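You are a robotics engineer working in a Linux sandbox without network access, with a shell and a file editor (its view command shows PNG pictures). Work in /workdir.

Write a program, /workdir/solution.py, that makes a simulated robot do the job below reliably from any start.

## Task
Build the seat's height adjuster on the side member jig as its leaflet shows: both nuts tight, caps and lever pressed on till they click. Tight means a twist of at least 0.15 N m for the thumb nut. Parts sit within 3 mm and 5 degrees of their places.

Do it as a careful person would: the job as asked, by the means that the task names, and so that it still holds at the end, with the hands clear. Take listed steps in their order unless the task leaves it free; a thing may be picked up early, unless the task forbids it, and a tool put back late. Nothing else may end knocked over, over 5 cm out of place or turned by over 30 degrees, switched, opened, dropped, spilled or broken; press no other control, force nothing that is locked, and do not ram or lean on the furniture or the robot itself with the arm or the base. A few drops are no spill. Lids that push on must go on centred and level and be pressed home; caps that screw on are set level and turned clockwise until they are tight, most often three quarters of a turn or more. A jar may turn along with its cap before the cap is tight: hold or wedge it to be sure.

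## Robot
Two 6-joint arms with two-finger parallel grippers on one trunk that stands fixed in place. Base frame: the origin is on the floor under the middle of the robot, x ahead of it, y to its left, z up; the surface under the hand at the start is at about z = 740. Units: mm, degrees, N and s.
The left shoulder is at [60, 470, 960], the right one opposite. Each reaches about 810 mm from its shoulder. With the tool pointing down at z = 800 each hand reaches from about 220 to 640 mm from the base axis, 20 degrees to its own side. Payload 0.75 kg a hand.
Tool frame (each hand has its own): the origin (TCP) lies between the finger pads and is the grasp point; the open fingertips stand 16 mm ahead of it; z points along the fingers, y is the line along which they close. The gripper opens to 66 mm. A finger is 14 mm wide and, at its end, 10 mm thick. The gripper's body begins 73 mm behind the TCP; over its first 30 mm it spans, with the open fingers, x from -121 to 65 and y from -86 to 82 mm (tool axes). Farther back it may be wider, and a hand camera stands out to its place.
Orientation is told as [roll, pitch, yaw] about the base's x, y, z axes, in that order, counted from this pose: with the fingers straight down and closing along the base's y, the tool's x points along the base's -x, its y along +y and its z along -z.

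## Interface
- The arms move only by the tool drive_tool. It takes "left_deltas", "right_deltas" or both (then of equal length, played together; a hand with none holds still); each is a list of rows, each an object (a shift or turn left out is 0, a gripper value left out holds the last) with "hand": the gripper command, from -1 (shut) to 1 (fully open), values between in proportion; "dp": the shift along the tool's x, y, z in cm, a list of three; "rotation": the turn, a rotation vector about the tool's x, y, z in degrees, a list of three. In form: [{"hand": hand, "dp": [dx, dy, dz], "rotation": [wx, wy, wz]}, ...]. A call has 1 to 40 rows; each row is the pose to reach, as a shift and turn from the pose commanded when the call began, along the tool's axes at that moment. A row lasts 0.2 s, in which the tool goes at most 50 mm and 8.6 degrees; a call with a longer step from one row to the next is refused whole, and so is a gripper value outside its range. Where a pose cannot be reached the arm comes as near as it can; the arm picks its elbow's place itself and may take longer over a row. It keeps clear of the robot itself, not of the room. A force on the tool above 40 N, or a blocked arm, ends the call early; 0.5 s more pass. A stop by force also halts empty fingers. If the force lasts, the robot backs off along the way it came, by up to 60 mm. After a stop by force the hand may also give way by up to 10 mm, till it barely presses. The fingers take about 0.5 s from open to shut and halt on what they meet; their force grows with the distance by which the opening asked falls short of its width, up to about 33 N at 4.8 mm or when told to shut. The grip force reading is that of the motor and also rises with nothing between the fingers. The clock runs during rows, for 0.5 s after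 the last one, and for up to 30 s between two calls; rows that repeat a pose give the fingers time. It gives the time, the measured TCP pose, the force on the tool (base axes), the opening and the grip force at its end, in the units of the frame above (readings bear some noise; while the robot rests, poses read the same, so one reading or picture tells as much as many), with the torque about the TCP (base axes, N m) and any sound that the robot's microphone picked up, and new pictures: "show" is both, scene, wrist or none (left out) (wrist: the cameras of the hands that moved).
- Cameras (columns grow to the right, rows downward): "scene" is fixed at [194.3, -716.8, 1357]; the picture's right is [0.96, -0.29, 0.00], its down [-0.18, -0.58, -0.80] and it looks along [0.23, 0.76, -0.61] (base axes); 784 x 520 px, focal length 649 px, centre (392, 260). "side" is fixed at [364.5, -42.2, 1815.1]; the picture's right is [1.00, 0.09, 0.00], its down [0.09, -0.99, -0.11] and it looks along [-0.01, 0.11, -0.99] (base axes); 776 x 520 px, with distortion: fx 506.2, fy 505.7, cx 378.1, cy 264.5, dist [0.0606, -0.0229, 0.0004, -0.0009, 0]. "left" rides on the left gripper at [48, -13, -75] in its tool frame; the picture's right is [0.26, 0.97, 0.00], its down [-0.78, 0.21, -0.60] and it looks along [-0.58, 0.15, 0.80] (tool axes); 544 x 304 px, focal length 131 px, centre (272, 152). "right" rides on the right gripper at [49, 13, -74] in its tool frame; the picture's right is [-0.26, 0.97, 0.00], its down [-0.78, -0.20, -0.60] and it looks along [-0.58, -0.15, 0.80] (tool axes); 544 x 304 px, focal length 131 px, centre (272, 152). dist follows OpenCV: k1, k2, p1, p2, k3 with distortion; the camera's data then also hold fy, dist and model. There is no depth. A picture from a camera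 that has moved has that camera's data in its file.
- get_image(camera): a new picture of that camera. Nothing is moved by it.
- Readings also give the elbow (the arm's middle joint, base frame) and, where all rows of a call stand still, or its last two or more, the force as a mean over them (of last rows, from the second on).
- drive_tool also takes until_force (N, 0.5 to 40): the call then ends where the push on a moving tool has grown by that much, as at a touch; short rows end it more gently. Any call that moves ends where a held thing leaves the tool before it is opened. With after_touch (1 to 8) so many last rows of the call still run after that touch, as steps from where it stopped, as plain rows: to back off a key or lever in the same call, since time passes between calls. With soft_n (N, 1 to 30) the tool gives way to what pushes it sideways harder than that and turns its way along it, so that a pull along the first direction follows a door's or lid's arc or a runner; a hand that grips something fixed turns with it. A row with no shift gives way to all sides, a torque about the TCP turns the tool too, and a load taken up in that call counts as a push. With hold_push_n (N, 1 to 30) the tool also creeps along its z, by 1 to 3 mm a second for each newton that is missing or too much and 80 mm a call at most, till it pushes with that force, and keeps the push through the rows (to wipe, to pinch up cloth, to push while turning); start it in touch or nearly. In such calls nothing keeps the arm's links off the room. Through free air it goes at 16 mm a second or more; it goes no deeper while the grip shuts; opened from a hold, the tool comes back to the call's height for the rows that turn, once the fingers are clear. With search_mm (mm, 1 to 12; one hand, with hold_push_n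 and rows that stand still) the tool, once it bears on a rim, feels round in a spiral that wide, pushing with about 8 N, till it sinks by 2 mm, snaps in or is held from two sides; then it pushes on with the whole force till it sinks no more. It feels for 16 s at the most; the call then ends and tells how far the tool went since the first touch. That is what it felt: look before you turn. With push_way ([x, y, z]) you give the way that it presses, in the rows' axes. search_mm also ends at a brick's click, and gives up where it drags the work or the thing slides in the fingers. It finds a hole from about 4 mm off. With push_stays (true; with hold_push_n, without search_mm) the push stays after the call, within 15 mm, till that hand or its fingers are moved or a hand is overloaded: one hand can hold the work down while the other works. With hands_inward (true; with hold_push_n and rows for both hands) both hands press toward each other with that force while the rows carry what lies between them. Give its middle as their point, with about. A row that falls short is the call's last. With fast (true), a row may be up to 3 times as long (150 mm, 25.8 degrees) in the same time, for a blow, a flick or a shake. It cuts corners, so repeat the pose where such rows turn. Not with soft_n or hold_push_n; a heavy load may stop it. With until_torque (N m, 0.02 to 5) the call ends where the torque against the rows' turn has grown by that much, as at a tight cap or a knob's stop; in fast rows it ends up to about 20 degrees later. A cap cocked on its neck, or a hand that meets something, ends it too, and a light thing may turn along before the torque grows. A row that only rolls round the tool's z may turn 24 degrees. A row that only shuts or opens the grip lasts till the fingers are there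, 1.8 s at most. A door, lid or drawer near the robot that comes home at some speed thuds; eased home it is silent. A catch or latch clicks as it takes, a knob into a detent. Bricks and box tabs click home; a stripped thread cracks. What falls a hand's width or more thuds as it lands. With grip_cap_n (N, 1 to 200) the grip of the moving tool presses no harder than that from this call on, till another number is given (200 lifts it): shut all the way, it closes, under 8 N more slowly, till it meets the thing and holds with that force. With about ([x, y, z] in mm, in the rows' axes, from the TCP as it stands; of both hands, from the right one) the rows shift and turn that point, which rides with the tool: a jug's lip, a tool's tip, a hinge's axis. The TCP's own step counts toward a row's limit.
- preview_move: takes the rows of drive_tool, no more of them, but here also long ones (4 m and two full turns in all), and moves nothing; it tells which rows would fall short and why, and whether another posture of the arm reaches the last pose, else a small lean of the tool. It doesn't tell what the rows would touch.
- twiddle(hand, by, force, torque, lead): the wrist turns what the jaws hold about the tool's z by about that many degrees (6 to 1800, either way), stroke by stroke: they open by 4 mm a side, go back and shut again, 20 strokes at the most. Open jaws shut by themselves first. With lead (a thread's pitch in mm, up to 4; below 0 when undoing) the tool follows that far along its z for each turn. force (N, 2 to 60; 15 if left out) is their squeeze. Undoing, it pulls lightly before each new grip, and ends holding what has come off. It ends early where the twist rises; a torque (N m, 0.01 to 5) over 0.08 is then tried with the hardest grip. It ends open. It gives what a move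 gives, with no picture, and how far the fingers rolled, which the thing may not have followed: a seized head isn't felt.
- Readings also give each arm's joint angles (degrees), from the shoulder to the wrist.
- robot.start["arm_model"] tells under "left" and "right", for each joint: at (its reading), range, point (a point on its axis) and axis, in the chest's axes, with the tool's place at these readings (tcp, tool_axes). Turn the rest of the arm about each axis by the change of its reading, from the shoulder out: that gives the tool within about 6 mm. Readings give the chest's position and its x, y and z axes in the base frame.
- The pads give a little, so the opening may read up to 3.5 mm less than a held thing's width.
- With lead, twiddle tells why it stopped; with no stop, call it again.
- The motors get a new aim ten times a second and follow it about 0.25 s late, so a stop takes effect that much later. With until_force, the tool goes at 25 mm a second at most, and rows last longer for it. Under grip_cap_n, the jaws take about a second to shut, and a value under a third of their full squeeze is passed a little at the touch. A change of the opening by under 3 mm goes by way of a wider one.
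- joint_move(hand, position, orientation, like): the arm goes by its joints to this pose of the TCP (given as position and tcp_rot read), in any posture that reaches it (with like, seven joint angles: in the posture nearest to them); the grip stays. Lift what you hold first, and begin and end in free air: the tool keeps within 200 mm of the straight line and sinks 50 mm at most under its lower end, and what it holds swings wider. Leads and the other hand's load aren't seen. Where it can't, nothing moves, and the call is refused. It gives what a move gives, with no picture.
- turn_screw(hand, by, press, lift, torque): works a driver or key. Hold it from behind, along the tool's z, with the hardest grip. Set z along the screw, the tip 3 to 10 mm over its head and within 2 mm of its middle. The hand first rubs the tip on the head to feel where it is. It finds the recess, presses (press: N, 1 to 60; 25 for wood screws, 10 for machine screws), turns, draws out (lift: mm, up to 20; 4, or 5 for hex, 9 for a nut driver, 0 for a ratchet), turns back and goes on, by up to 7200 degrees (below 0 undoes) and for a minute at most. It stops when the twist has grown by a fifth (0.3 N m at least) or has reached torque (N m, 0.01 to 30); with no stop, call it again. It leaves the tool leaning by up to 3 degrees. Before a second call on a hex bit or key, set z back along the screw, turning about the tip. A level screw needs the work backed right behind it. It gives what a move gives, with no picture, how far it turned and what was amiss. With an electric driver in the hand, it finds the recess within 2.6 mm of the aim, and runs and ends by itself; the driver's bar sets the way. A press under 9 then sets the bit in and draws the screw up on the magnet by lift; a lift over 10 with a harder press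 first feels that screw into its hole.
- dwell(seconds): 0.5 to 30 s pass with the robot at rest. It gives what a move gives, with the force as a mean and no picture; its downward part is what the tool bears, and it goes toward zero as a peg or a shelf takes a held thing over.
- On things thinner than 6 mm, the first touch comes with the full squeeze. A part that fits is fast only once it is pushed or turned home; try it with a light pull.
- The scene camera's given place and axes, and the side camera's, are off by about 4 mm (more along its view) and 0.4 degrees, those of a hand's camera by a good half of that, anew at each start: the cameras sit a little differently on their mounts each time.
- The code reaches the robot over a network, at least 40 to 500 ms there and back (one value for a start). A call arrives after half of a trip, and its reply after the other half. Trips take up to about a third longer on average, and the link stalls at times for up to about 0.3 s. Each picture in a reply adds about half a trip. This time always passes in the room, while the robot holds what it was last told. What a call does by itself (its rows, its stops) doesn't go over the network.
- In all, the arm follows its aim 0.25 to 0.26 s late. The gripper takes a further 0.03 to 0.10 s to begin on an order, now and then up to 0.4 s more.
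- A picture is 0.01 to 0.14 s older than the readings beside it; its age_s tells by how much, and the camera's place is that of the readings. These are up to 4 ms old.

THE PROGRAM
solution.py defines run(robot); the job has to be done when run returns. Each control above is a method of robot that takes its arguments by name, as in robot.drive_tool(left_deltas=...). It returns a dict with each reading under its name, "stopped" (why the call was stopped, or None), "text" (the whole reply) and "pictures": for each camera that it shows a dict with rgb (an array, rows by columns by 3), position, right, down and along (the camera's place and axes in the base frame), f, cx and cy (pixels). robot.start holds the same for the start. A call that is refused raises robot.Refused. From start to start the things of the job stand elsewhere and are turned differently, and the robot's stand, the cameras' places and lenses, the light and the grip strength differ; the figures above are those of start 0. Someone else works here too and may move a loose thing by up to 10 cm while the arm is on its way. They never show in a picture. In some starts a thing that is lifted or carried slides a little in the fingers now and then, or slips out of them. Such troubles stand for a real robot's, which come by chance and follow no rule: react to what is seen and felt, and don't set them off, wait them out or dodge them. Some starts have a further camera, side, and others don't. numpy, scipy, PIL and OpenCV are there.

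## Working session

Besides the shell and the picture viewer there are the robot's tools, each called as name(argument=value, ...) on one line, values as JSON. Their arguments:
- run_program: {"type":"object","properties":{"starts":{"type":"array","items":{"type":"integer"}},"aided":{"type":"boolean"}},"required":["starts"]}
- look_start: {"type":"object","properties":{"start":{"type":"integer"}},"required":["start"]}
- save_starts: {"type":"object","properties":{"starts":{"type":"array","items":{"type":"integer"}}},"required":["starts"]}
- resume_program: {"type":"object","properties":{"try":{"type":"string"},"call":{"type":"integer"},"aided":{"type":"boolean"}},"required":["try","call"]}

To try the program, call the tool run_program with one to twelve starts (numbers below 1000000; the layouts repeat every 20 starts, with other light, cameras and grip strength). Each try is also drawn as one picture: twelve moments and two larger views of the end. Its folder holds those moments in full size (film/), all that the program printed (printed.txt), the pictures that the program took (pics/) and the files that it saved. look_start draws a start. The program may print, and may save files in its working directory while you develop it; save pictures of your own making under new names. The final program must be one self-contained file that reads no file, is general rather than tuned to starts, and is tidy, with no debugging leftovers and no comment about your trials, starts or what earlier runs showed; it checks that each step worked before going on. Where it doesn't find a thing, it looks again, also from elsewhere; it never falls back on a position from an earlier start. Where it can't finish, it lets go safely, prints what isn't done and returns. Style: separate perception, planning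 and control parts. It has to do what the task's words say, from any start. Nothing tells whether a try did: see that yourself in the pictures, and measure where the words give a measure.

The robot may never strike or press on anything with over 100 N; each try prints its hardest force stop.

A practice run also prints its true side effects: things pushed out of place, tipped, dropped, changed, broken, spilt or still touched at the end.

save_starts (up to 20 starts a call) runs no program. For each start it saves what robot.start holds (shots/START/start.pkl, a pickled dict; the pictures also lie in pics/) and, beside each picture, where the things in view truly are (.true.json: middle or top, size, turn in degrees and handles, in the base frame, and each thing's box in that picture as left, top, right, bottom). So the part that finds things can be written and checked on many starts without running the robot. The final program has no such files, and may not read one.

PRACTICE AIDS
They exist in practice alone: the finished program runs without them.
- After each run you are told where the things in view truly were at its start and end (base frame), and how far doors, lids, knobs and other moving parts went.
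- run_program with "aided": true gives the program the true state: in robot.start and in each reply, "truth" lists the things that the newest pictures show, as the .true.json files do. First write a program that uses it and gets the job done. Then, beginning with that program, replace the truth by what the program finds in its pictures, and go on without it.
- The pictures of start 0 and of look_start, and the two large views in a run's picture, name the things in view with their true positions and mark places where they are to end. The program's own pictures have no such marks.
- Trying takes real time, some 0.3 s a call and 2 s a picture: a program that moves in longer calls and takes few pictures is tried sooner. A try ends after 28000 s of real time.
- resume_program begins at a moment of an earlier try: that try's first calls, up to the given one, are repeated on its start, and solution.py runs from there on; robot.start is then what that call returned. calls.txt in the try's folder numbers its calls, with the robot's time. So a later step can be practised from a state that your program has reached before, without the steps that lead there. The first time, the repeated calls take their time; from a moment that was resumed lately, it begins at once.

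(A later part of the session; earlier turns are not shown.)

View /workdir/v/a.png

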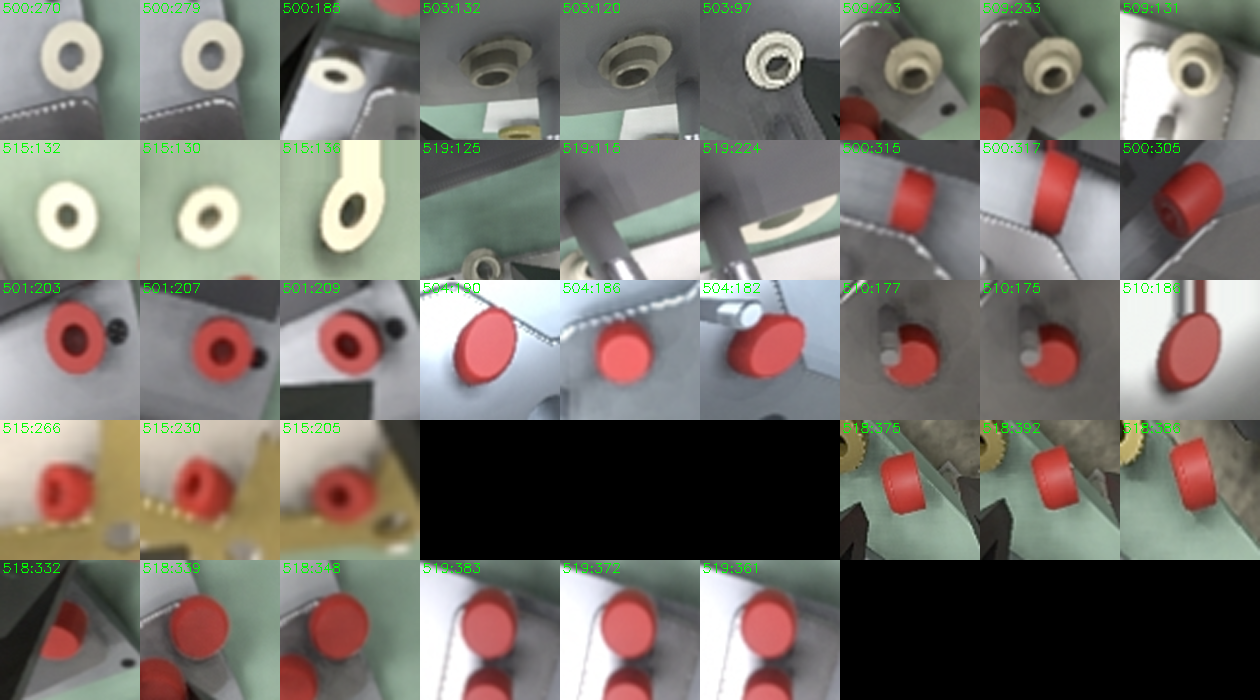

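```bash
cd /workdir && wc -l src/*.py && cat src/s0_common.py src/s1_shapes.py
```

```text
   153 src/s0_common.py
   301 src/s1_shapes.py
   225 src/s2_vision.py
   387 src/s3_find.py
   359 src/s4_plan.py
   280 src/s5_control.py
   114 src/s6_survey.py
   397 src/s7_hand.py
   152 src/s8_job.py
  2368 total
"""Builds the seat height adjuster on the side member jig, as its leaflet shows.

Perception  finds the jig and the parts in the hand cameras' pictures, and calibrates the
            arms against the jig.
Planning    chooses the hand, the grasp and the way for each part.
Control     moves the soft arms and works the grippers.
The job     takes the leaflet's steps in their order and checks each one.

Lengths are in mm and angles in radians. A pose is a 4 x 4 matrix; a twist is a shift followed
by a rotation vector.
"""
from contextlib import suppress
from copy import copy
from dataclasses import dataclass, field, replace
from functools import cached_property
from itertools import product

import cv2
import numpy as np
from scipy.spatial.transform import Rotation

DEG = np.pi / 180
SIDES = ("left", "right")
TABLE_Z = 740.0
TOOL_DOWN = np.diag([-1.0, 1.0, -1.0])


class Trouble(Exception):
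    """A step did not work as planned."""


class Hopeless(Trouble):
    """A step cannot be done, however often it is tried."""


# ======================================================================================
# Geometry
# ======================================================================================

def turn(vector):
    return cv2.Rodrigues(np.asarray(vector, float))[0]


def pose(position=(0, 0, 0), axes=np.eye(3)):
    matrix = np.eye(4)
    matrix[:3, :3], matrix[:3, 3] = axes, position
    return matrix


def level_pose(x, y, z, yaw=0.0):
    return pose((x, y, z), turn((0, 0, yaw)))


def inverse(matrix):
    return pose(-matrix[:3, :3].T @ matrix[:3, 3], matrix[:3, :3].T)


def carry(matrix, points):
    return np.asarray(points, float) @ matrix[:3, :3].T + matrix[:3, 3]


def raised(matrix, height):
    return pose((0, 0, height)) @ matrix


def twisted(matrix, twist):
    """The pose after a twist along its own axes."""
    return matrix @ pose(twist[:3], turn(twist[3:]))


def twist_between(first, second):
    step = inverse(first) @ second
    return np.r_[step[:3, 3], Rotation.from_matrix(step[:3, :3]).as_rotvec()]


def adjoint(matrix):
    """Maps twists from the frame of a pose to the frame that the pose is given in."""
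    axes = matrix[:3, :3]
    return np.block([[axes, np.cross(matrix[:3, 3], axes.T).T], [np.zeros((3, 3)), axes]])


def yaw_of(matrix):
    return np.arctan2(matrix[1, 0], matrix[0, 0])


def wrapped(angle):
    return (angle + np.pi) % (2 * np.pi) - np.pi


def unit(vectors):
    return vectors / (np.linalg.norm(vectors, axis=-1, keepdims=True) + 1e-12)


def spread(shift, angle):
    """Covariance of a twist from its standard deviations in mm and degrees."""
    return np.diag(np.r_[np.ones(3) * shift, np.ones(3) * np.asarray(angle) * DEG] ** 2)


def read_pose(reply, side):
    axes = Rotation.from_euler("xyz", reply[side + "_tcp_rot"], degrees=True).as_matrix()
    return pose(reply[side + "_position"], axes @ TOOL_DOWN)


class Kinematics:
    """An arm with a ball wrist. Joints: waist, shoulder, elbow, forearm, pitch, roll."""

    def __init__(self, start, side):
        model = start["arm_model"][side]
        points = np.array(model["point"]) + np.round(start["chest position"])
        self.shoulder = points[1]
        self.upper_arm = np.linalg.norm(points[3] - points[1])
        self.forearm = np.linalg.norm(points[5] - points[3])
        self.longest_span = self.upper_arm + self.forearm
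        self.hand = np.linalg.norm(np.subtract(model["tcp"], model["point"][5]))

    def frames(self, joints):
        """The tool's pose, and the twist that each joint gives, in the base frame."""
        axes, point, twists = np.eye(3), self.shoulder, []
        lengths = (0, self.upper_arm, self.forearm, 0, self.hand, 0)
        for angle, axis, length in zip(joints, (2, 1, 1, 2, 1, 2), lengths):
            twists.append((point, axes[:, axis]))
            axes = axes @ turn(np.eye(3)[axis] * angle)
            point = point + length * axes[:, 2]
        points, directions = np.swapaxes(twists, 0, 1)
        return pose(point, axes), np.vstack([np.cross(points, directions).T, directions.T])

    def tool(self, joints):
        return self.frames(joints)[0]

    def wrist(self, tools):
        """From the shoulder to the wrist."""
        return tools[..., :3, 3] - self.hand * tools[..., :3, 2] - self.shoulder

    def joints(self, tools):
        """The elbow-up posture for poses; beyond its reach the arm is stretched toward them."""
        wrist = self.wrist(tools)
        x, y, z = np.moveaxis(wrist, -1, 0)
        a, b, span = self.upper_arm, self.forearm, np.linalg.norm(wrist, axis=-1)
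        waist, slope = np.arctan2(y, x), np.arctan2(np.hypot(x, y), z)
        upper = slope - np.arccos(np.minimum(1, (a * a + span * span - b * b) / (2 * a * span)))
        lower = slope + np.arccos(np.minimum(1, (b * b + span * span - a * a) / (2 * b * span)))
        forward, left, up = np.moveaxis(tools[..., :3, :3], (-2, -1), (0, 1))
        outward = np.cos(waist) * forward + np.sin(waist) * left
        aside = np.cos(waist) * left - np.sin(waist) * forward
        across = np.cos(lower) * outward - np.sin(lower) * up
        along = np.sin(lower) * outward + np.cos(lower) * up
        return np.stack([waist, upper, lower - upper, np.arctan2(aside[2], across[2]),
                         np.arccos(np.clip(along[2], -1, 1)), np.arctan2(along[1], -along[0])], -1)

    def leverage(self, joints):
        """The wrist's distance ahead of the shoulder and of the elbow, in half metres."""
        outer = self.forearm * np.sin(joints[..., 1] + joints[..., 2])
        return np.stack([outer + self.upper_arm * np.sin(joints[..., 1]), outer], -1) / 500


# ======================================================================================
# Perception: shapes of the jig, the parts and the fingers
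# ======================================================================================

def disc(x, y, radius, first=0, last=360):
    angles = np.linspace(first, last, 48, endpoint=last - first < 360) * DEG
    return np.c_[x + radius * np.cos(angles), y + radius * np.sin(angles)]


def box(x0, x1, y0, y1):
    return np.array([(x0, y0), (x1, y0), (x1, y1), (x0, y1)], float)


def hull(*outlines):
    return cv2.convexHull(np.vstack(outlines).astype(np.float32))[:, 0].astype(float)


def along_outline(outline, spacing):
    """Evenly spaced points on a closed outline, and its direction at each."""
    sides = np.roll(outline, -1, axis=0) - outline
    ends = np.r_[0, np.cumsum(np.linalg.norm(sides, axis=1))]
    count = max(8, int(ends[-1] / spacing))
    places = (np.arange(count) + 0.5) * ends[-1] / count
    index = np.searchsorted(ends, places) - 1
    directions = unit(sides[index])
    return outline[index] + directions * (places - ends[index])[:, None], directions


class Shape:
    """Flat-topped layers on a common foot: a height map, and points on the edges to look for.

    A layer is (outline, top, edges); a later one replaces the earlier ones where it lies.
    edges names the ends of its wall that show in a picture: "rim", "foot" or both. The walls
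    may begin at an overhang, above a narrower foot that does not show.
    """
    CELL = 0.25
    stance = pose()

    def __init__(self, layers, spacing=2.0, overhang=0.0):
        outlines = np.vstack([layer[0] for layer in layers])
        self.corner = outlines.min(0) - 2
        size = np.ceil((outlines.max(0) + 2 - self.corner) / self.CELL).astype(int)
        self.heights = np.zeros(size[::-1], np.float32)
        for outline, top, _ in layers:
            cells = np.round((outline - self.corner) / self.CELL * 16).astype(np.int32)
            cv2.fillPoly(self.heights, [cells], float(top), shift=4)
        self.core = cv2.erode(self.heights, np.ones((5, 5)))
        self.top = float(self.heights.max())
        points, directions = [], []
        for outline, _, edges in layers:
            places, ways = along_outline(np.asarray(outline, float), spacing)
            beside = [self.height_at(places + step * ways[:, ::-1] * (1, -1))
                      for step in (-0.4, 0.4)]
            low, high = np.sort(beside, axis=0)
            wall = high > low + 0.1
            for name, level in (("rim", high), ("foot", np.maximum(low, overhang))):
                if name in edges:
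                    points.append(np.c_[places, level][wall])
                    directions.append(np.c_[ways, 0 * level][wall])
        self.points, self.directions = np.vstack(points), np.vstack(directions)
        self.showing = len(self.points)
        self.outlines = [np.asarray(outline, float) for outline, top, _ in layers if top > 0]
        self.middle = (outlines.min(0) + outlines.max(0)) / 2
        self.radius = np.linalg.norm(outlines - self.middle, axis=1).max()

    def height_at(self, places, heights=None):
        cells = np.round((places[..., :2] - self.corner) / self.CELL).astype(int)
        rows, columns = self.heights.shape
        heights = self.heights if heights is None else heights
        return heights[cells[..., 1].clip(0, rows - 1), cells[..., 0].clip(0, columns - 1)]

    def hides(self, points, eye):
        """Which points lie behind the shape as seen from the eye, all in the shape's frame."""
        levels = np.arange(0.5, self.top, 1.0)
        share = (levels - points[:, 2:]) / np.maximum(eye[2] - points[:, 2:], 1)
        places = points[:, None] + share[..., None] * (eye - points)[:, None]
        return ((self.height_at(places, self.core) > levels) & (share > 0)).any(1)


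class ToppledNut(Shape):
    """A thumb nut that is heeled over toward x.

    Of its points those on its outline show, and those on its top face where that is in sight.
    """
    DRUMS = ((7.5, 0.2, 3.8), (10.6, 3.8, 15.7))    # radius, foot and top of collar and head

    def __init__(self, heel):
        super().__init__([(box(-8, 9, -10.6, 10.6), 21.4, "rim")])
        self.stance = pose((0, 0, 10.7), turn((0, heel, 0))) @ pose((0, 0, -8))
        ring = np.insert(disc(0, 0, 1), 2, 0, axis=1)
        points, directions = [4.1 * ring[::3] + (0, 0, 15.7)], [np.cross((0, 0, 1), ring[::3])]
        for radius, foot, top in self.DRUMS:
            for z in (foot, *np.arange(foot + 1, top, 1.4), top):
                points.append(radius * ring + (0, 0, z))
                directions.append(np.cross((0, 0, 1), ring) if z in (foot, top)
                                  else 0 * ring + (0, 0, 1))
        self.points, self.showing = carry(self.stance, np.vstack(points)), 90
        self.directions = np.vstack(directions) @ self.stance[:3, :3].T

    def hides(self, points, eye):
        points = carry(inverse(self.stance), points)
        rays = carry(inverse(self.stance), eye) - points
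        nearest = -(points * rays)[:, :2].sum(1) / (rays[:, :2] ** 2).sum(1)
        inside = np.zeros(len(points), bool)
        for radius, foot, top in self.DRUMS:
            ends = (np.array([[foot + 0.03], [top - 0.03]]) - points[:, 2]) / (rays[:, 2] + 1e-9)
            passing = points + rays * np.clip(nearest, *np.sort(ends, axis=0))[:, None]
            inside |= np.linalg.norm(passing[:, :2], axis=1) < radius - 0.03
        return inside & ~((points[:, 2] > 15.6) & (unit(rays)[:, 2] > 0.3))


# The jig's frame: origin on the table under its middle, x away from the rail, y to the front pivot.
BASE_TOP = 10.0
MEMBER_TOP = BASE_TOP + 16
LINK_TOP = MEMBER_TOP + 8.3
PIN_TOP = MEMBER_TOP + 20
RATCHET_TOP = MEMBER_TOP + 29.8
STUD_TOP = MEMBER_TOP + 40
REAR_PIN, FRONT_PIN = (30, -85), (30, 115)
REAR_RAIL_PIN, FRONT_RAIL_PIN = (-65, -115), (-65, 85)
STUDS = ((66, -6), (-6, -6))
MEMBER_OUTLINE = np.array([
    (8.7, 145.9), (4.3, 60.5), (-23.7, 20.4), (-23.7, -41.3), (-2.2, -71.0), (-2.0, -129.7),
    (61.2, -129.6), (83.7, -60.4), (83.7, 30.8), (66.0, 70.4), (57.5, 146.1)])


def jig_shape():
    layers = [(box(-89.5, 89.5, -149.6, 149.6), BASE_TOP, "rim"),
              (box(-79.8, -50.3, -145.1, 139.9), MEMBER_TOP - 0.4, "rim"),
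              (MEMBER_OUTLINE, MEMBER_TOP - 0.2, "rim"),
              (disc(35.8, 61.9, 10.9), BASE_TOP, "rim"),
              (disc(45.9, -112.1, 5.9), BASE_TOP, "rim")]
    layers += [(disc(x, y, 4.7), BASE_TOP + 0.55, "rim") for x in (-32, 82) for y in (-140, 140)]
    layers += [(box(-69, -61, y - 2.5, y + 2.5), MEMBER_TOP - 0.2, "rim")
               for y in range(-85, 48, 11)]
    for pin in (REAR_RAIL_PIN, FRONT_RAIL_PIN):
        layers += [(disc(*pin, 11.7), MEMBER_TOP + 2, "rim"), (disc(*pin, 8), MEMBER_TOP + 9, "")]
    for pin in (REAR_PIN, FRONT_PIN, REAR_RAIL_PIN, FRONT_RAIL_PIN):
        layers += [(disc(*pin, 5), PIN_TOP - 2, ""), (disc(*pin, 3.3), PIN_TOP, "rim")]
    for stud in STUDS:
        layers += [(disc(*stud, 4), STUD_TOP - 1, ""), (disc(*stud, 2.9), STUD_TOP, "rim")]
    return Shape(layers, spacing=3.5)


JIG = jig_shape()
BOTH = "rim foot"
LINK_EYES = ((-49.8, 0, 0), (49.8, 0, 0))


def link_shape(*extras):
    """A bar with an eye at either end; the origin lies midway."""
    layers = [(box(-49.8, 49.8, -10.9, 10.9), 6, BOTH), *extras]
    for radius, top, edges in ((15.85, 6, BOTH), (8.6, 0, "rim")):
        layers += [(disc(x, 0, radius), top, edges) for x in (-49.8, 49.8)]
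    return Shape(layers)


def ratchet_shape():
    layers = [(disc(0, 0, 26.7), 29.8, BOTH)]
    layers += [(hull(disc(0, 6, 10.6), disc(x, 12, 10.6)), 29.8, "rim") for x in (-36, 36)]
    layers += [(disc(x, 12, 4.65), 0, "rim") for x in (-36, 36)]
    return Shape(layers + [(box(-3.8, 3.8, -5.6, 5.6), 40.7, "rim")], overhang=11.7)


def lever_shape():
    handle = hull(*[disc(x, y, 9) for x in (74, 119) for y in (-4.7, 4.7)])
    return Shape([(box(0, 70, -9.5, 9.5), 10, BOTH), (handle, 9.5, BOTH),
                  (disc(0, 0, 18.8), 16, BOTH), (disc(0, 0, 13.3), 11, "rim"),
                  (box(-6.9, 6.9, -4.9, 4.9), 0, "rim")])


def round_shape(*steps, overhang=0.0):
    return Shape([(disc(0, 0, radius), top, edges) for radius, top, edges in steps], 1.5, overhang)


def link_grips(*places):
    return tuple((x, 0, height, yaw, 22) for x in places for height in (-1.5, 1) for yaw in (0, 180))


def sector_grips(radius, width):
    x, y = disc(-49.8, 0, radius, -107.5, -107.5)[0]
    return tuple((x, y, height, yaw, width) for height in (-1.5, 1) for yaw in (72.5, -107.5))


def yellow(plan):
    return (plan.blue < -0.1) & (plan.red > 0.03) & (plan.red < 0.6)


def grey(plan):
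    return ~plan.table & (plan.blue > 0.05) & (plan.red < 0.35)


@dataclass(eq=False)
class Kind:
    """A kind of part. Its frame lies at its foot."""
    name: str
    count: int
    shape: Shape
    colour: object          # picks its cells from a Plan
    grips: tuple            # (x, y, height of the fingertips, degrees of the hand's yaw, width)
    period: float = 0.0     # the turn after which it looks the same; 0 if it is round
    bulk: float = 7.0       # the height at which its outline shows best
    stored: float = 0.0     # how far above the table it is laid out
    balance: tuple = (0, 0)  # where its weight acts
    holes: tuple = ((0, 0, 0),)
    pushes: tuple = ()      # like grips: where the fingertips press it home
    sag: float = 0.0        # how far its weight may draw the arm down
    spares: tuple = ()      # grips off its balance, for when there is no room for the others
    tugs: tuple = ()        # grips that would not bear it, but serve to slide it within reach
    slides: tuple = ()      # the steps by which it can slide and stay on its pad's two ribs
    righted: object = None  # for a toppled part: the kind that tipping it back about y makes of it
    tipping: float = 90 * DEG   # and by how much

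    @property
    def large(self):
        """Whether it can lie askew across other things, rather than topple."""
        return self.shape.radius > 30

    @cached_property
    def spins(self):
        """The turns about its upright axis that leave it looking the same."""
        return np.array([level_pose(0, 0, 0, yaw) for yaw in
                         np.arange(0, 2 * np.pi - 0.01, self.period or 15 * DEG)])


BUSH = Kind("pivot bush", 2,
            round_shape((12, 2.3, "rim"), (8, 9, BOTH), (7, 10, ""), (5.25, 0, "rim")),
            lambda plan: (abs(plan.blue) < 0.08) & (plan.red > 0.08) & (plan.red < 0.35),
            ((0, 0, 3.7, 0, 16),), bulk=3)
CAP = Kind("retaining cap", 4, round_shape((11.8, 12.5, BOTH), (10, 14, "rim")),
           lambda plan: (plan.red > 0.45) & (plan.blue > -0.35), ((0, 0, 4.0, 0, 24),),
           pushes=((0, 0, 14, 0, 0),))
NUT = Kind("thumb nut", 2, round_shape((10.6, 16, BOTH), (4.1, 0, "rim"), overhang=4),
           lambda plan: yellow(plan) | (~plan.table & (plan.shade > 0.25) & (plan.blue < 0.05)),
           ((0, 0, 5.0, 0, 21.5),), bulk=8)
HUB_CAP = Kind("hub cap", 1, round_shape((12.8, 12.3, BOTH), (11, 14, "rim")),
               lambda plan: grey(plan) & (plan.shade > -0.35), ((0, 0, 6.5, 0, 26),),
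               pushes=((0, 0, 14, 0, 0),))
FRONT_LINK = Kind("front link", 1, link_shape(), lambda plan: grey(plan) & (plan.shade < -0.5),
                  link_grips(-12, 0, 12), spares=link_grips(-24, 24),
                  period=np.pi, bulk=4, stored=12, holes=LINK_EYES)
TOOTHED_LINK = Kind(
    "toothed link", 1,
    link_shape((hull(disc(-49.8, 0, 15.6), disc(-49.8, 0, 49.5, -131, -84)), 6, BOTH),
               (np.vstack([(-49.8, 0), disc(-49.8, 0, 52, -131, -84)]), 6, "")),
    yellow, link_grips(-20, -10), spares=link_grips(0, 12, 24), tugs=sector_grips(21, 35.5),
    slides=(level_pose(-13, -27, 0, 20 * DEG), level_pose(-8, -19, 0, 14 * DEG),
            level_pose(0, -38, 0), level_pose(0, -28, 0)),
    period=2 * np.pi, bulk=4, stored=12, balance=(-22, -8), holes=LINK_EYES)
RATCHET = Kind("ratchet unit", 1, ratchet_shape(), grey,
               tuple((0, 0, 31, k * 90, (12, 8)[k % 2]) for k in range(4))
               + tuple((0, 0, 17, yaw + half, 53) for yaw in range(-30, 31, 15)
                       for half in (0, 180)),
               period=2 * np.pi, bulk=24, holes=((-36, 12, 0), (36, 12, 0)), sag=9)
LEVER = Kind("height lever", 1, lever_shape(), lambda plan: grey(plan) & (plan.shade < -0.15),
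             tuple((x, 0, 2.5, yaw, 19) for x in (38, 50) for yaw in (0, 180))
             + tuple((0, 0, 5, yaw, 37.6) for yaw in (-30, 30, 150, 210)),
             spares=tuple((92, 0, 2.5, yaw, 27.4) for yaw in (0, 180)),
             period=2 * np.pi, balance=(50, 0),
             pushes=tuple((0, 0, 16, yaw, 29) for yaw in range(0, 360, 15)))
KINDS = (BUSH, CAP, NUT, HUB_CAP, FRONT_LINK, TOOTHED_LINK, RATCHET, LEVER)
FAINT = (BUSH, CAP, HUB_CAP)    # their rims may blur into one
LYING_NUT = replace(NUT, shape=ToppledNut(90 * DEG), period=2 * np.pi, righted=NUT,
                    grips=tuple((-1, 0, 3.5, yaw, 16 if yaw % 180 else 21.5)
                                for yaw in (0, 180, 90, 270)))
HEELED_NUT = replace(LYING_NUT, shape=ToppledNut(52 * DEG), tipping=52 * DEG,
                     grips=tuple((0, 0, 4.5, yaw, 21.5) for yaw in (0, 180)))
UPTURNED_NUT = replace(NUT, shape=round_shape((10.6, 12, BOTH), (7.5, 16, ""), (4.1, 0, "rim")),
                       righted=LYING_NUT, grips=tuple((-2, 0, 1.5, yaw, 21.5) for yaw in (0, 180)))

# What a nut that is taken for one kind may turn out to be: seen from above, and from aslant.
FROM_ABOVE = {kind: (kind if kind is UPTURNED_NUT else NUT, HEELED_NUT, LYING_NUT)
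              for kind in (NUT, UPTURNED_NUT, HEELED_NUT, LYING_NUT)}
FROM_ASLANT = dict.fromkeys((NUT, UPTURNED_NUT), (NUT, UPTURNED_NUT))

FINGERTIP_Z = 17.5
PINCH = np.array([1, 0, FINGERTIP_Z])
CAMERA_PLACE = {"left": (47.65, -12.6, -74.25), "right": (47.65, 12.6, -74.25)}


class Fingers:
    """The fingers at one opening, in the tool's frame: their outline's edges, and their bulk."""

    def __init__(self, gap):
        face = gap / 2 + 0.16
        tip, heel = (7.78, face, FINGERTIP_Z), (-1.82, face, FINGERTIP_Z)
        back = (7.78, face + 2.33, FINGERTIP_Z)
        lines = ((tip, heel, 5, 0.8), (heel, (-18.09, face + 4.33, -30), 16, 0.8),
                 (back, (15.64, face + 17.81, -20), 12, 0.55))
        points = np.vstack([np.add(a, np.subtract(b, a) * np.linspace(1 / n, end, n)[:, None])
                            for a, b, n, end in lines])
        ways = np.vstack([np.tile(unit(np.subtract(b, a)), (n, 1)) for a, b, n, _ in lines])
        self.points = np.vstack([points, points * (1, -1, 1)])
        self.directions = np.vstack([ways, ways * (1, -1, 1)])
        blade = np.array([tip, heel, back, (-29, face + 7, -60), (20, face + 4, -40),
                          (20, face + 27, -42), (-29, face + 28, -60)])
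        drum = np.array([(x, face + y, z) for y in (4, 42) for x, z in
                         ((28, -47), (23, -38), (5, -37), (-45, -70), (28, -66))])
        self.hulls = [hull * (1, sign, 1) for hull in (blade, drum) for sign in (1, -1)]
```

```bash
cd /workdir && cat src/s3_find.py
```

```text
# ======================================================================================
# Perception: finding things by colour
# ======================================================================================

class Plan:
    """A picture's colours as seen from straight above, true to scale at one height."""

    def __init__(self, view, height, area, cell):
        x0, x1, y0, y1 = area
        self.cell = cell
        x, y = np.meshgrid(np.arange(x0, x1, cell), np.arange(y0, y1, cell))
        self.places = np.dstack([x, y])
        points = np.dstack([x, y, 0 * x + height])
        rays = points - view.camera[:3, 3]
        self.slant = np.linalg.norm(rays[..., :2], axis=2) / -rays[..., 2]
        points = carry(inverse(view.camera), points)
        self.valid = view.shows(points)
        self.shade, self.red, self.blue = np.moveaxis(view.colours_at(view.pixels(points)), 2, 0)
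        self.table = np.hypot(self.red, self.blue) < 0.09

    def stamp(self, outlines, yaw, radius):
        """A square mask with the turned outlines filled in."""
        half = int(radius / self.cell)
        mask = np.zeros((2 * half + 1, 2 * half + 1), np.float32)
        for outline in outlines:
            cells = outline @ turn((0, 0, yaw))[:2, :2].T / self.cell + half
            cv2.fillPoly(mask, [np.round(cells * 16).astype(np.int32)], 1.0, shift=4)
        return mask

    def grown(self, mask, margin):
        size = 2 * round(margin / self.cell) + 1
        return cv2.dilate(mask, cv2.getStructuringElement(cv2.MORPH_ELLIPSE, (size, size)))

    def vote(self, evidence, stamp):
        """For each place of the stamp, the share of it that agrees less the share that does not."""
        signed = np.where(self.valid, 2 * evidence.astype(np.float32) - 1, 0).astype(np.float32)
        return cv2.filter2D(signed, -1, stamp / abs(stamp).sum(), borderType=cv2.BORDER_CONSTANT)


def jig_guesses(view):
    """Likely poses of the jig: a grey plate on the green table, with a dark rail."""
    plan = Plan(view, TABLE_Z + BASE_TOP, (220, 580, -420, 420), 3.0)
    guesses = []
    for yaw in np.arange(-9, 10, 3) * DEG:
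        plate = plan.stamp([box(-88, 88, -148, 148)], yaw, 210)
        border = plan.stamp([box(-104, 104, -168, 168)], yaw, 210) - plate
        rail = plan.stamp([box(-78, -54, -140, 140)], yaw, 210)
        score = (plan.vote(~plan.table, plate) + plan.vote(plan.table, border)
                 + 0.5 * plan.vote(plan.shade < -0.45, rail))
        best = np.unravel_index(score.argmax(), score.shape)
        guesses.append((score[best], level_pose(*plan.places[best], TABLE_Z, yaw)))
    return [guess for _, guess in sorted(guesses, key=lambda pair: -pair[0])]


def first_jig_fit(view, expected, covariance):
    """The best fit of the jig where the camera's place is only roughly known."""
    best = Fit(expected)
    for guess in jig_guesses(view)[:4]:
        for height in (0, -12, 12):
            first = inverse(view.camera) @ raised(guess, height)
            fit = view.fit(JIG, first, covariance, (12, 10, 8, 5, 3, 2, 1.5))
            if fit.agreement * fit.seen > best.agreement * best.seen:
                best = fit
            if best.agreement > 0.88 and best.seen > 350:
                return best
    return best


def part_guesses(view, kind, foot):
    """Poses at which a patch of a part's colour has its outline, each with a score up to 1."""
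    shape, (x, y, _) = kind.shape, view.camera[:3, 3]
    area = (max(215, x - 330), min(720, x + 330), y - 330, y + 330)
    plan = Plan(view, foot + kind.bulk, area, 3.0 if kind.period else 2.0)
    evidence, outlines = kind.colour(plan), [each - shape.middle for each in shape.outlines]
    yaws, scores = np.arange(0, kind.period or 0.1, 10 * DEG), []
    for yaw in yaws:
        body = plan.stamp(outlines, yaw, shape.radius + 14)
        border = plan.grown(body, 10) - plan.grown(body, 3)
        scores.append(plan.vote(evidence, body / body.sum() - border / border.sum()))
    around = plan.stamp([disc(0, 0, 36)], 0, 38) - plan.stamp([disc(0, 0, 22)], 0, 38)
    bare = plan.vote(plan.table, around)
    plausible = bare > -0.45 if foot == TABLE_Z else bare < 0.2 * (foot != TABLE_Z + kind.stored)
    score, guesses = np.max(scores, axis=0) * (plausible & (plan.slant < 1.8)), []
    while score.max() > 0.45 and len(guesses) < kind.count + 2:
        best = np.unravel_index(score.argmax(), score.shape)
        yaw = yaws[np.argmax([each[best] for each in scores])]
        at = level_pose(*plan.places[best], foot, yaw) @ level_pose(*-shape.middle, 0)
        guesses.append((score[best], at))
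        score[np.linalg.norm(plan.places - plan.places[best], axis=2) < 20] = 0
    return guesses


def outline_guess(view, kind, foot):
    """The level pose at which a part's rim best follows the edges in a view, whatever its colour."""
    shape, (x, y, _) = kind.shape, view.camera[:3, 3]
    rim = np.median(shape.heights[shape.heights > 0])
    plan = Plan(view, foot + rim, (x - 200, x + 200, y - 200, y + 200), 2.0)
    slopes = sum((cv2.Sobel(layer, -1, 1, 0) + 1j * cv2.Sobel(layer, -1, 0, 1)) ** 2
                 for layer in (plan.shade, plan.red, plan.blue))
    edges = slopes / (abs(slopes) + 0.1) * (plan.valid & (plan.slant < 1.8))
    points = (shape.points[:, :2] - shape.middle) @ (1, 1j)
    normals, on_rim = shape.directions[:, :2] @ (1j, -1), shape.points[:, 2] > rim / 2
    half, best = int(shape.radius / plan.cell) + 3, (-np.inf, None)
    for yaw in np.arange(0, kind.period, 6 * DEG):
        stamp = np.zeros((2 * half + 1, 2 * half + 1), complex)
        cells = np.round(points[on_rim] * np.exp(1j * yaw) / plan.cell) + half + half * 1j
        stamp[cells.imag.astype(int), cells.real.astype(int)] = (normals[on_rim] * np.exp(1j * yaw)) ** 2
        score = sum(cv2.filter2D(side(edges).astype(np.float32), -1, side(stamp).astype(np.float32),
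                                 borderType=cv2.BORDER_CONSTANT) for side in (np.real, np.imag))
        if score.max() > best[0]:
            best = score.max(), level_pose(*plan.places.reshape(-1, 2)[score.argmax()], foot, yaw)
    return best[1] @ level_pose(*-shape.middle, 0)


@dataclass(eq=False)
class Part:
    """A part as last seen: its pose, the weight of the evidence, and the pose's covariance."""
    kind: Kind
    pose: np.ndarray
    weight: float = 1.0
    doubt: np.ndarray = field(default_factory=lambda: np.zeros((6, 6)))
    agreement: float = 0.0      # of its edges with the last view of it

    @property
    def middle(self):
        return carry(self.pose, np.r_[self.kind.shape.middle, 0])

    def loosen(self, shift, angle):
        """Allows for its having moved by so many mm and degrees."""
        turning = np.ones(3) * angle * (1, 1, 1 if self.kind.period else 0.001)
        self.doubt = self.doubt + spread(shift, turning)

    def turn_by(self, step):
        """Moves it by a pose that is given in its own frame."""
        into = adjoint(inverse(step))
        self.pose, self.doubt = self.pose @ step, into @ self.doubt @ into.T

    def overlaps(self, other):
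        return np.linalg.norm(self.middle - other.middle) < 18 or any(
            b.kind.shape.height_at(carry(inverse(b.pose) @ a.pose, a.kind.shape.points)).mean() > 1
            for a, b in ((self, other), (other, self)))

    def fit(self, view, others, reaches=(4, 3, 2, 1.5)):
        """What a view makes of it: the edges' agreement, the share in sight, pose and doubt.

        Its apparent size tells little of its distance, so that is allowed to err.
        """
        shape, into = self.kind.shape, inverse(view.camera)
        at, others = into @ self.pose, [(other, into @ place) for other, place in others]
        sight = np.r_[at[:3, 3] @ at[:3, :3], 0, 0, 0] * (0.003 + 0.12 / shape.radius)
        total = self.doubt + np.outer(sight, sight)
        fit = (view.brass if self.kind is LYING_NUT else view).fit(shape, at, total, reaches, others)
        share = self.doubt @ np.linalg.inv(total)
        gained = total - np.linalg.inv(np.linalg.inv(total) + fit.information)
        return (fit.agreement, fit.seen / shape.showing,
                twisted(self.pose, share @ twist_between(at, fit.pose)),
                self.doubt - share @ gained @ share.T)

    def coloured(self, view):
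        """The share of its outline's inside that has its colour in a view."""
        x, y, z = self.middle
        plan = Plan(view, z + self.kind.bulk, (x - 80, x + 80, y - 80, y + 80), 2.0)
        local = (plan.places - self.pose[:2, 3]) @ self.pose[:2, :2]
        inside = plan.valid & (self.kind.shape.height_at(local) > 0)
        return (self.kind.colour(plan) & inside).sum() / max(1, inside.sum())

    def shows_bore(self, view):
        """Whether a nut's bore is darker than the face round it, where this pose puts them."""
        rings = [np.insert(np.vstack([disc(0, 0, radius) for radius in radii]), 2, 16, axis=1)
                 for radii in ((1, 2.5), (5.6, 6.6))]
        points = carry(inverse(view.camera) @ self.pose @ self.kind.shape.stance, rings)
        bore, face = view.colours_at(view.pixels(points)) @ (1, 1, 0)
        return np.percentile(face, 10) - np.percentile(bore, 90) > 0.06


def detect(view, kind, foot, others):
    """The parts of a kind that stand at one height."""
    found, eye = [], view.camera[:3, 3]
    for score, guess in part_guesses(view, kind, foot):
        part = Part(kind, guess)
        part.loosen((4, 4, 0.6), (0.1, 0.1, 5))
        agreement, in_sight, part.pose, _ = part.fit(view, others)
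        part.weight = score * agreement ** 2 * min(1, 250 / np.linalg.norm(part.middle - eye))
        if part.weight > 0.2 and in_sight > 0.35:
            found.append(part)
    return found


class Scene:
    """What lies where: the loose parts, the mounted ones, and where bare table was seen."""
    AREA, CELL = (180, 800, -720, 600), 2.0

    def __init__(self, calibration):
        self.calibration = calibration
        self.loose, self.mounted = [], []
        x0, x1, y0, y1 = self.AREA
        self.places = np.dstack(np.meshgrid(np.arange(x0, x1, self.CELL),
                                            np.arange(y0, y1, self.CELL)))
        self.table = np.zeros(self.places.shape[:2], bool)
        self.pad = self.table.copy()

    def things(self, without=None):
        return [(JIG, self.calibration.jig)] + [
            (part.kind.shape, part.pose) for part in self.loose + self.mounted if part is not without]

    def loose_of(self, kind):
        return [part for part in self.loose if part.kind.name == kind.name]

    def local(self, at):
        """The map's cells in the frame of a level pose."""
        return (self.places - at[:2, 3]) @ at[:2, :2]

    def track(self, part, view, reaches=(4, 3, 2, 1.5)):
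        """Refines a part's pose; tells whether the view shows it there."""
        part.loosen(0.3, 0.1)
        part.agreement, in_sight, at, doubt = part.fit(view, self.things(part), reaches)
        faint = part.kind in FAINT and part.agreement > 0.3 and part.coloured(view) > 0.85
        if (faint or part.agreement > 0.45) and in_sight > 0.12:
            part.pose, part.doubt = at, doubt
            return True
        return False

    def best_fit(self, kind, guesses, view, shift, angle, favour=0.0, reaches=(4, 3, 2, 1.5)):
        """The part that fits a view best near one of these poses; the first may be favoured."""
        parts = [Part(kind, guess) for guess in guesses]
        for part in parts:
            part.loosen(shift, angle)
            agreement, in_sight, part.pose, part.doubt = part.fit(view, self.things(), reaches)
            part.agreement = agreement * (in_sight > 0.12)
        return max(parts, key=lambda part: part.agreement + favour * (part is parts[0]))

    def support(self, part, views, reaches):
        """Fits a part to several views in turn; tells how much of its outline they bear out."""
        agreements, shares = [], []
        for view in views:
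            part.loosen(0.5, 0.3)
            agreement, in_sight, at, doubt = part.fit(view, self.things(), reaches)
            if agreement > 0.45 and in_sight > 0.12:
                part.pose, part.doubt = at, doubt
            agreements.append(agreement)
            shares.append(in_sight)
        sunk = carry(part.pose, part.kind.shape.points)[:, 2].min() < TABLE_Z - 8
        part.agreement = 0.0 if sunk else np.dot(agreements, shares) / max(sum(shares), 0.6)
        return (part.agreement - 0.4) * sum(shares)

    def locate(self, kind, views):
        """Finds a large part by several views together: it may lie askew on or against things."""
        middle, candidates = pose(np.r_[kind.shape.middle, 0]), self.loose_of(kind)
        self.loose = [part for part in self.loose if part not in candidates]
        slopes = [middle @ pose(axes=turn((x * DEG, y * DEG, 0))) @ inverse(middle)
                  for x, y in product((0, -22, 22), (0, -14, 14))]
        for view, foot in product(views, TABLE_Z + np.array([0, 13, MEMBER_TOP, 50])):
            by_colour = [guess for _, guess in part_guesses(view, kind, foot)[:1]]
            for guess in by_colour + [outline_guess(view, kind, foot)]:
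                parts = [Part(kind, guess @ slope) for slope in slopes]
                for part in parts:
                    part.loosen(5, 8)
                merits = [self.support(part, [view], (10, 8, 6, 4, 3, 2, 1.5)) for part in parts]
                candidates += [parts[index] for index in np.argsort(merits)[-2:]]
        for reaches, count in (((8, 5, 3, 2, 1.5), 5), ((4, 3, 2, 1.5), 3), ((3, 2, 1.5), 1)):
            for part in candidates:
                part.loosen(1.5, 2)
            merits = [self.support(part, views, reaches) for part in candidates]
            candidates = [candidates[index] for index in np.argsort(merits)[-count:]]
        for part in candidates:
            note('   located', kind.name, len(views), part.agreement, part.middle, part.pose[2, :2] / DEG)
            if part.agreement > 0.68:
                part.weight = 1.0
                self.admit(part)

    def best_posture(self, kind, at, view, postures):
        """The part that fits a view best about a pose. A nut may have toppled: its bore tells how."""
        doubt = (3, 3, 0.4), (0.1, 0.1, 10)
        if kind not in postures:
            return self.best_fit(kind, [at], view, *doubt)
        parts = [self.best_fit(each, [at @ spin], view, *doubt)
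                 for each in postures[kind] for spin in NUT.spins[::2 if each.period else 24]]

        def score(part):
            bore = 0 if part.kind is LYING_NUT else 0.2 if part.shows_bore(view) else -0.4
            return part.agreement + bore + 0.04 * (part.kind is kind)

        note('   postures', *[max(score(part) for part in parts if part.kind is each) for each in postures[kind]])
        return max(parts, key=score)

    def refit(self, part, view, postures):
        """Takes a loose part's pose afresh from a view; gives the part, or None if it isn't there."""
        self.loose.remove(part)
        part.loosen((2, 2, 0.3), (0.1, 0.1, 2))
        if part.kind.large:     # its size tells its height
            part.loosen((0, 0, 1.2), (0.6, 0.6, 0))
        there = self.track(part, view)
        if part.kind in postures and part.pose[2, 3] < TABLE_Z + PIN_TOP:
            best = self.best_posture(part.kind, part.pose, view, postures)
            if best.agreement > 0.48 and (best.kind is not part.kind or best.kind.period or not there):
                part, there = best, True
        if not there or part.kind.large and part.weight < 1 and part.agreement < 0.7:
            return None
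        self.loose.append(part)
        return part

    def jig_as_seen(self, view, *held):
        """The jig's pose for the arm in the posture of this view."""
        into = inverse(view.camera)
        others = self.things()[1:] + [(part.kind.shape, part.pose) for part in held]
        expected, covariance = self.calibration.expect(view.side, view.joints)
        fit = view.fit(JIG, expected, 4 * covariance,
                       others=[(shape, into @ at) for shape, at in others])
        note('   jig', fit.seen, fit.agreement, (view.camera @ fit.pose - self.calibration.jig)[:3, 3])
        return view.camera @ fit.pose if fit.agreement > 0.6 else self.calibration.jig

    def review(self, part, view):
        """Doubts a part whose edges a near view does not show; forgets it if its colour is gone too."""
        ray = part.middle - view.camera[:3, 3]
        if np.linalg.norm(ray) > 340 or np.hypot(*ray[:2]) > -1.2 * ray[2]:
            return
        trial = Part(part.kind, part.pose)
        trial.loosen((2.5, 2.5, 0.6), (0.1, 0.1, 2))
        agreement, in_sight, _, _ = trial.fit(view, self.things(part))
        if in_sight > 0.5 and agreement < 0.45:
            part.weight = min(part.weight, 0.15)
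            note('   review', part.kind.name, agreement, part.coloured(view))
            if part.coloured(view) < 0.5:
                self.loose.remove(part)

    def update(self, view):
        """Takes in all that a view shows of the table."""
        plan = Plan(view, TABLE_Z, self.AREA, self.CELL)
        table = (plan.valid & plan.table & (plan.slant < 2.2)).astype(np.uint8)
        self.table |= cv2.morphologyEx(table, cv2.MORPH_OPEN, np.ones((3, 3))) > 0
        for part in list(self.loose):
            self.review(part, view)
        jig = [(JIG, self.calibration.jig)]
        for kind in KINDS:
            for height in {0, kind.stored}:
                for part in detect(view, kind, TABLE_Z + height, jig):
                    if not JIG.height_at(carry(inverse(self.calibration.jig), part.middle)):
                        self.admit(part)

    def comb(self, kind, views):
        """Looks harder for a small part: it may have toppled, or lie on the jig."""
        levels = TABLE_Z + np.array([0, BASE_TOP, MEMBER_TOP, LINK_TOP, RATCHET_TOP])
        for view, foot in product(views, levels):
            for _, guess in part_guesses(view, kind, foot):
                if (np.linalg.norm(guess[:3, 3] - view.camera[:3, 3]) < 260
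                        and abs(self.level_under(Part(kind, guess)) - foot) < 3):
                    part = self.best_posture(kind, guess, view, FROM_ABOVE)
                    part.weight = 0.5 * part.agreement
                    if part.agreement > (0.7 if foot == TABLE_Z else 0.78):
                        self.admit(part)

    def level_under(self, part):
        """How high the known things stand under a part."""
        points = (carry(part.pose, part.kind.shape.points) * 2 + part.middle) / 3
        tops = [np.where(own > 0, own + at[2, 3], TABLE_Z) for shape, at in self.things()
                for own in [shape.height_at(carry(inverse(at), points))]]
        return np.percentile(np.max(tops, axis=0), 70)

    def admit(self, new):
        """Keeps the best supported parts that can lie side by side."""
        rivals = [part for part in self.loose if part.overlaps(new)]
        if any(part.weight >= new.weight for part in rivals):
            return
        self.loose = [part for part in self.loose if part not in rivals] + [new]
        alike = self.loose_of(new.kind)
        mounted = sum(part.kind.name == new.kind.name for part in self.mounted)
        if len(alike) + mounted > new.kind.count:
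            self.loose.remove(min(alike, key=lambda part: part.weight))

    def vacate(self, part):
        """Notes what a part leaves behind when it is lifted: bare table, or its pad."""
        self.loose.remove(part)
        self.table, self.pad = self.ground([part])

    def ground(self, parts):
        """The cells of the table and of the links' pad, with those under these parts."""
        table, pad = self.table.copy(), self.pad.copy()
        for part in parts:
            local, height = self.local(part.pose), part.pose[2, 3] - TABLE_Z
            if height < 5:
                under = (part.kind.shape.height_at(local) > 0).astype(np.uint8)
                table |= cv2.dilate(under, np.ones((7, 7))) > 0
            elif part.kind.stored and height < part.kind.stored + 5:
                pad |= (abs(local) < (105, 68)).all(2)
        return table, pad
```

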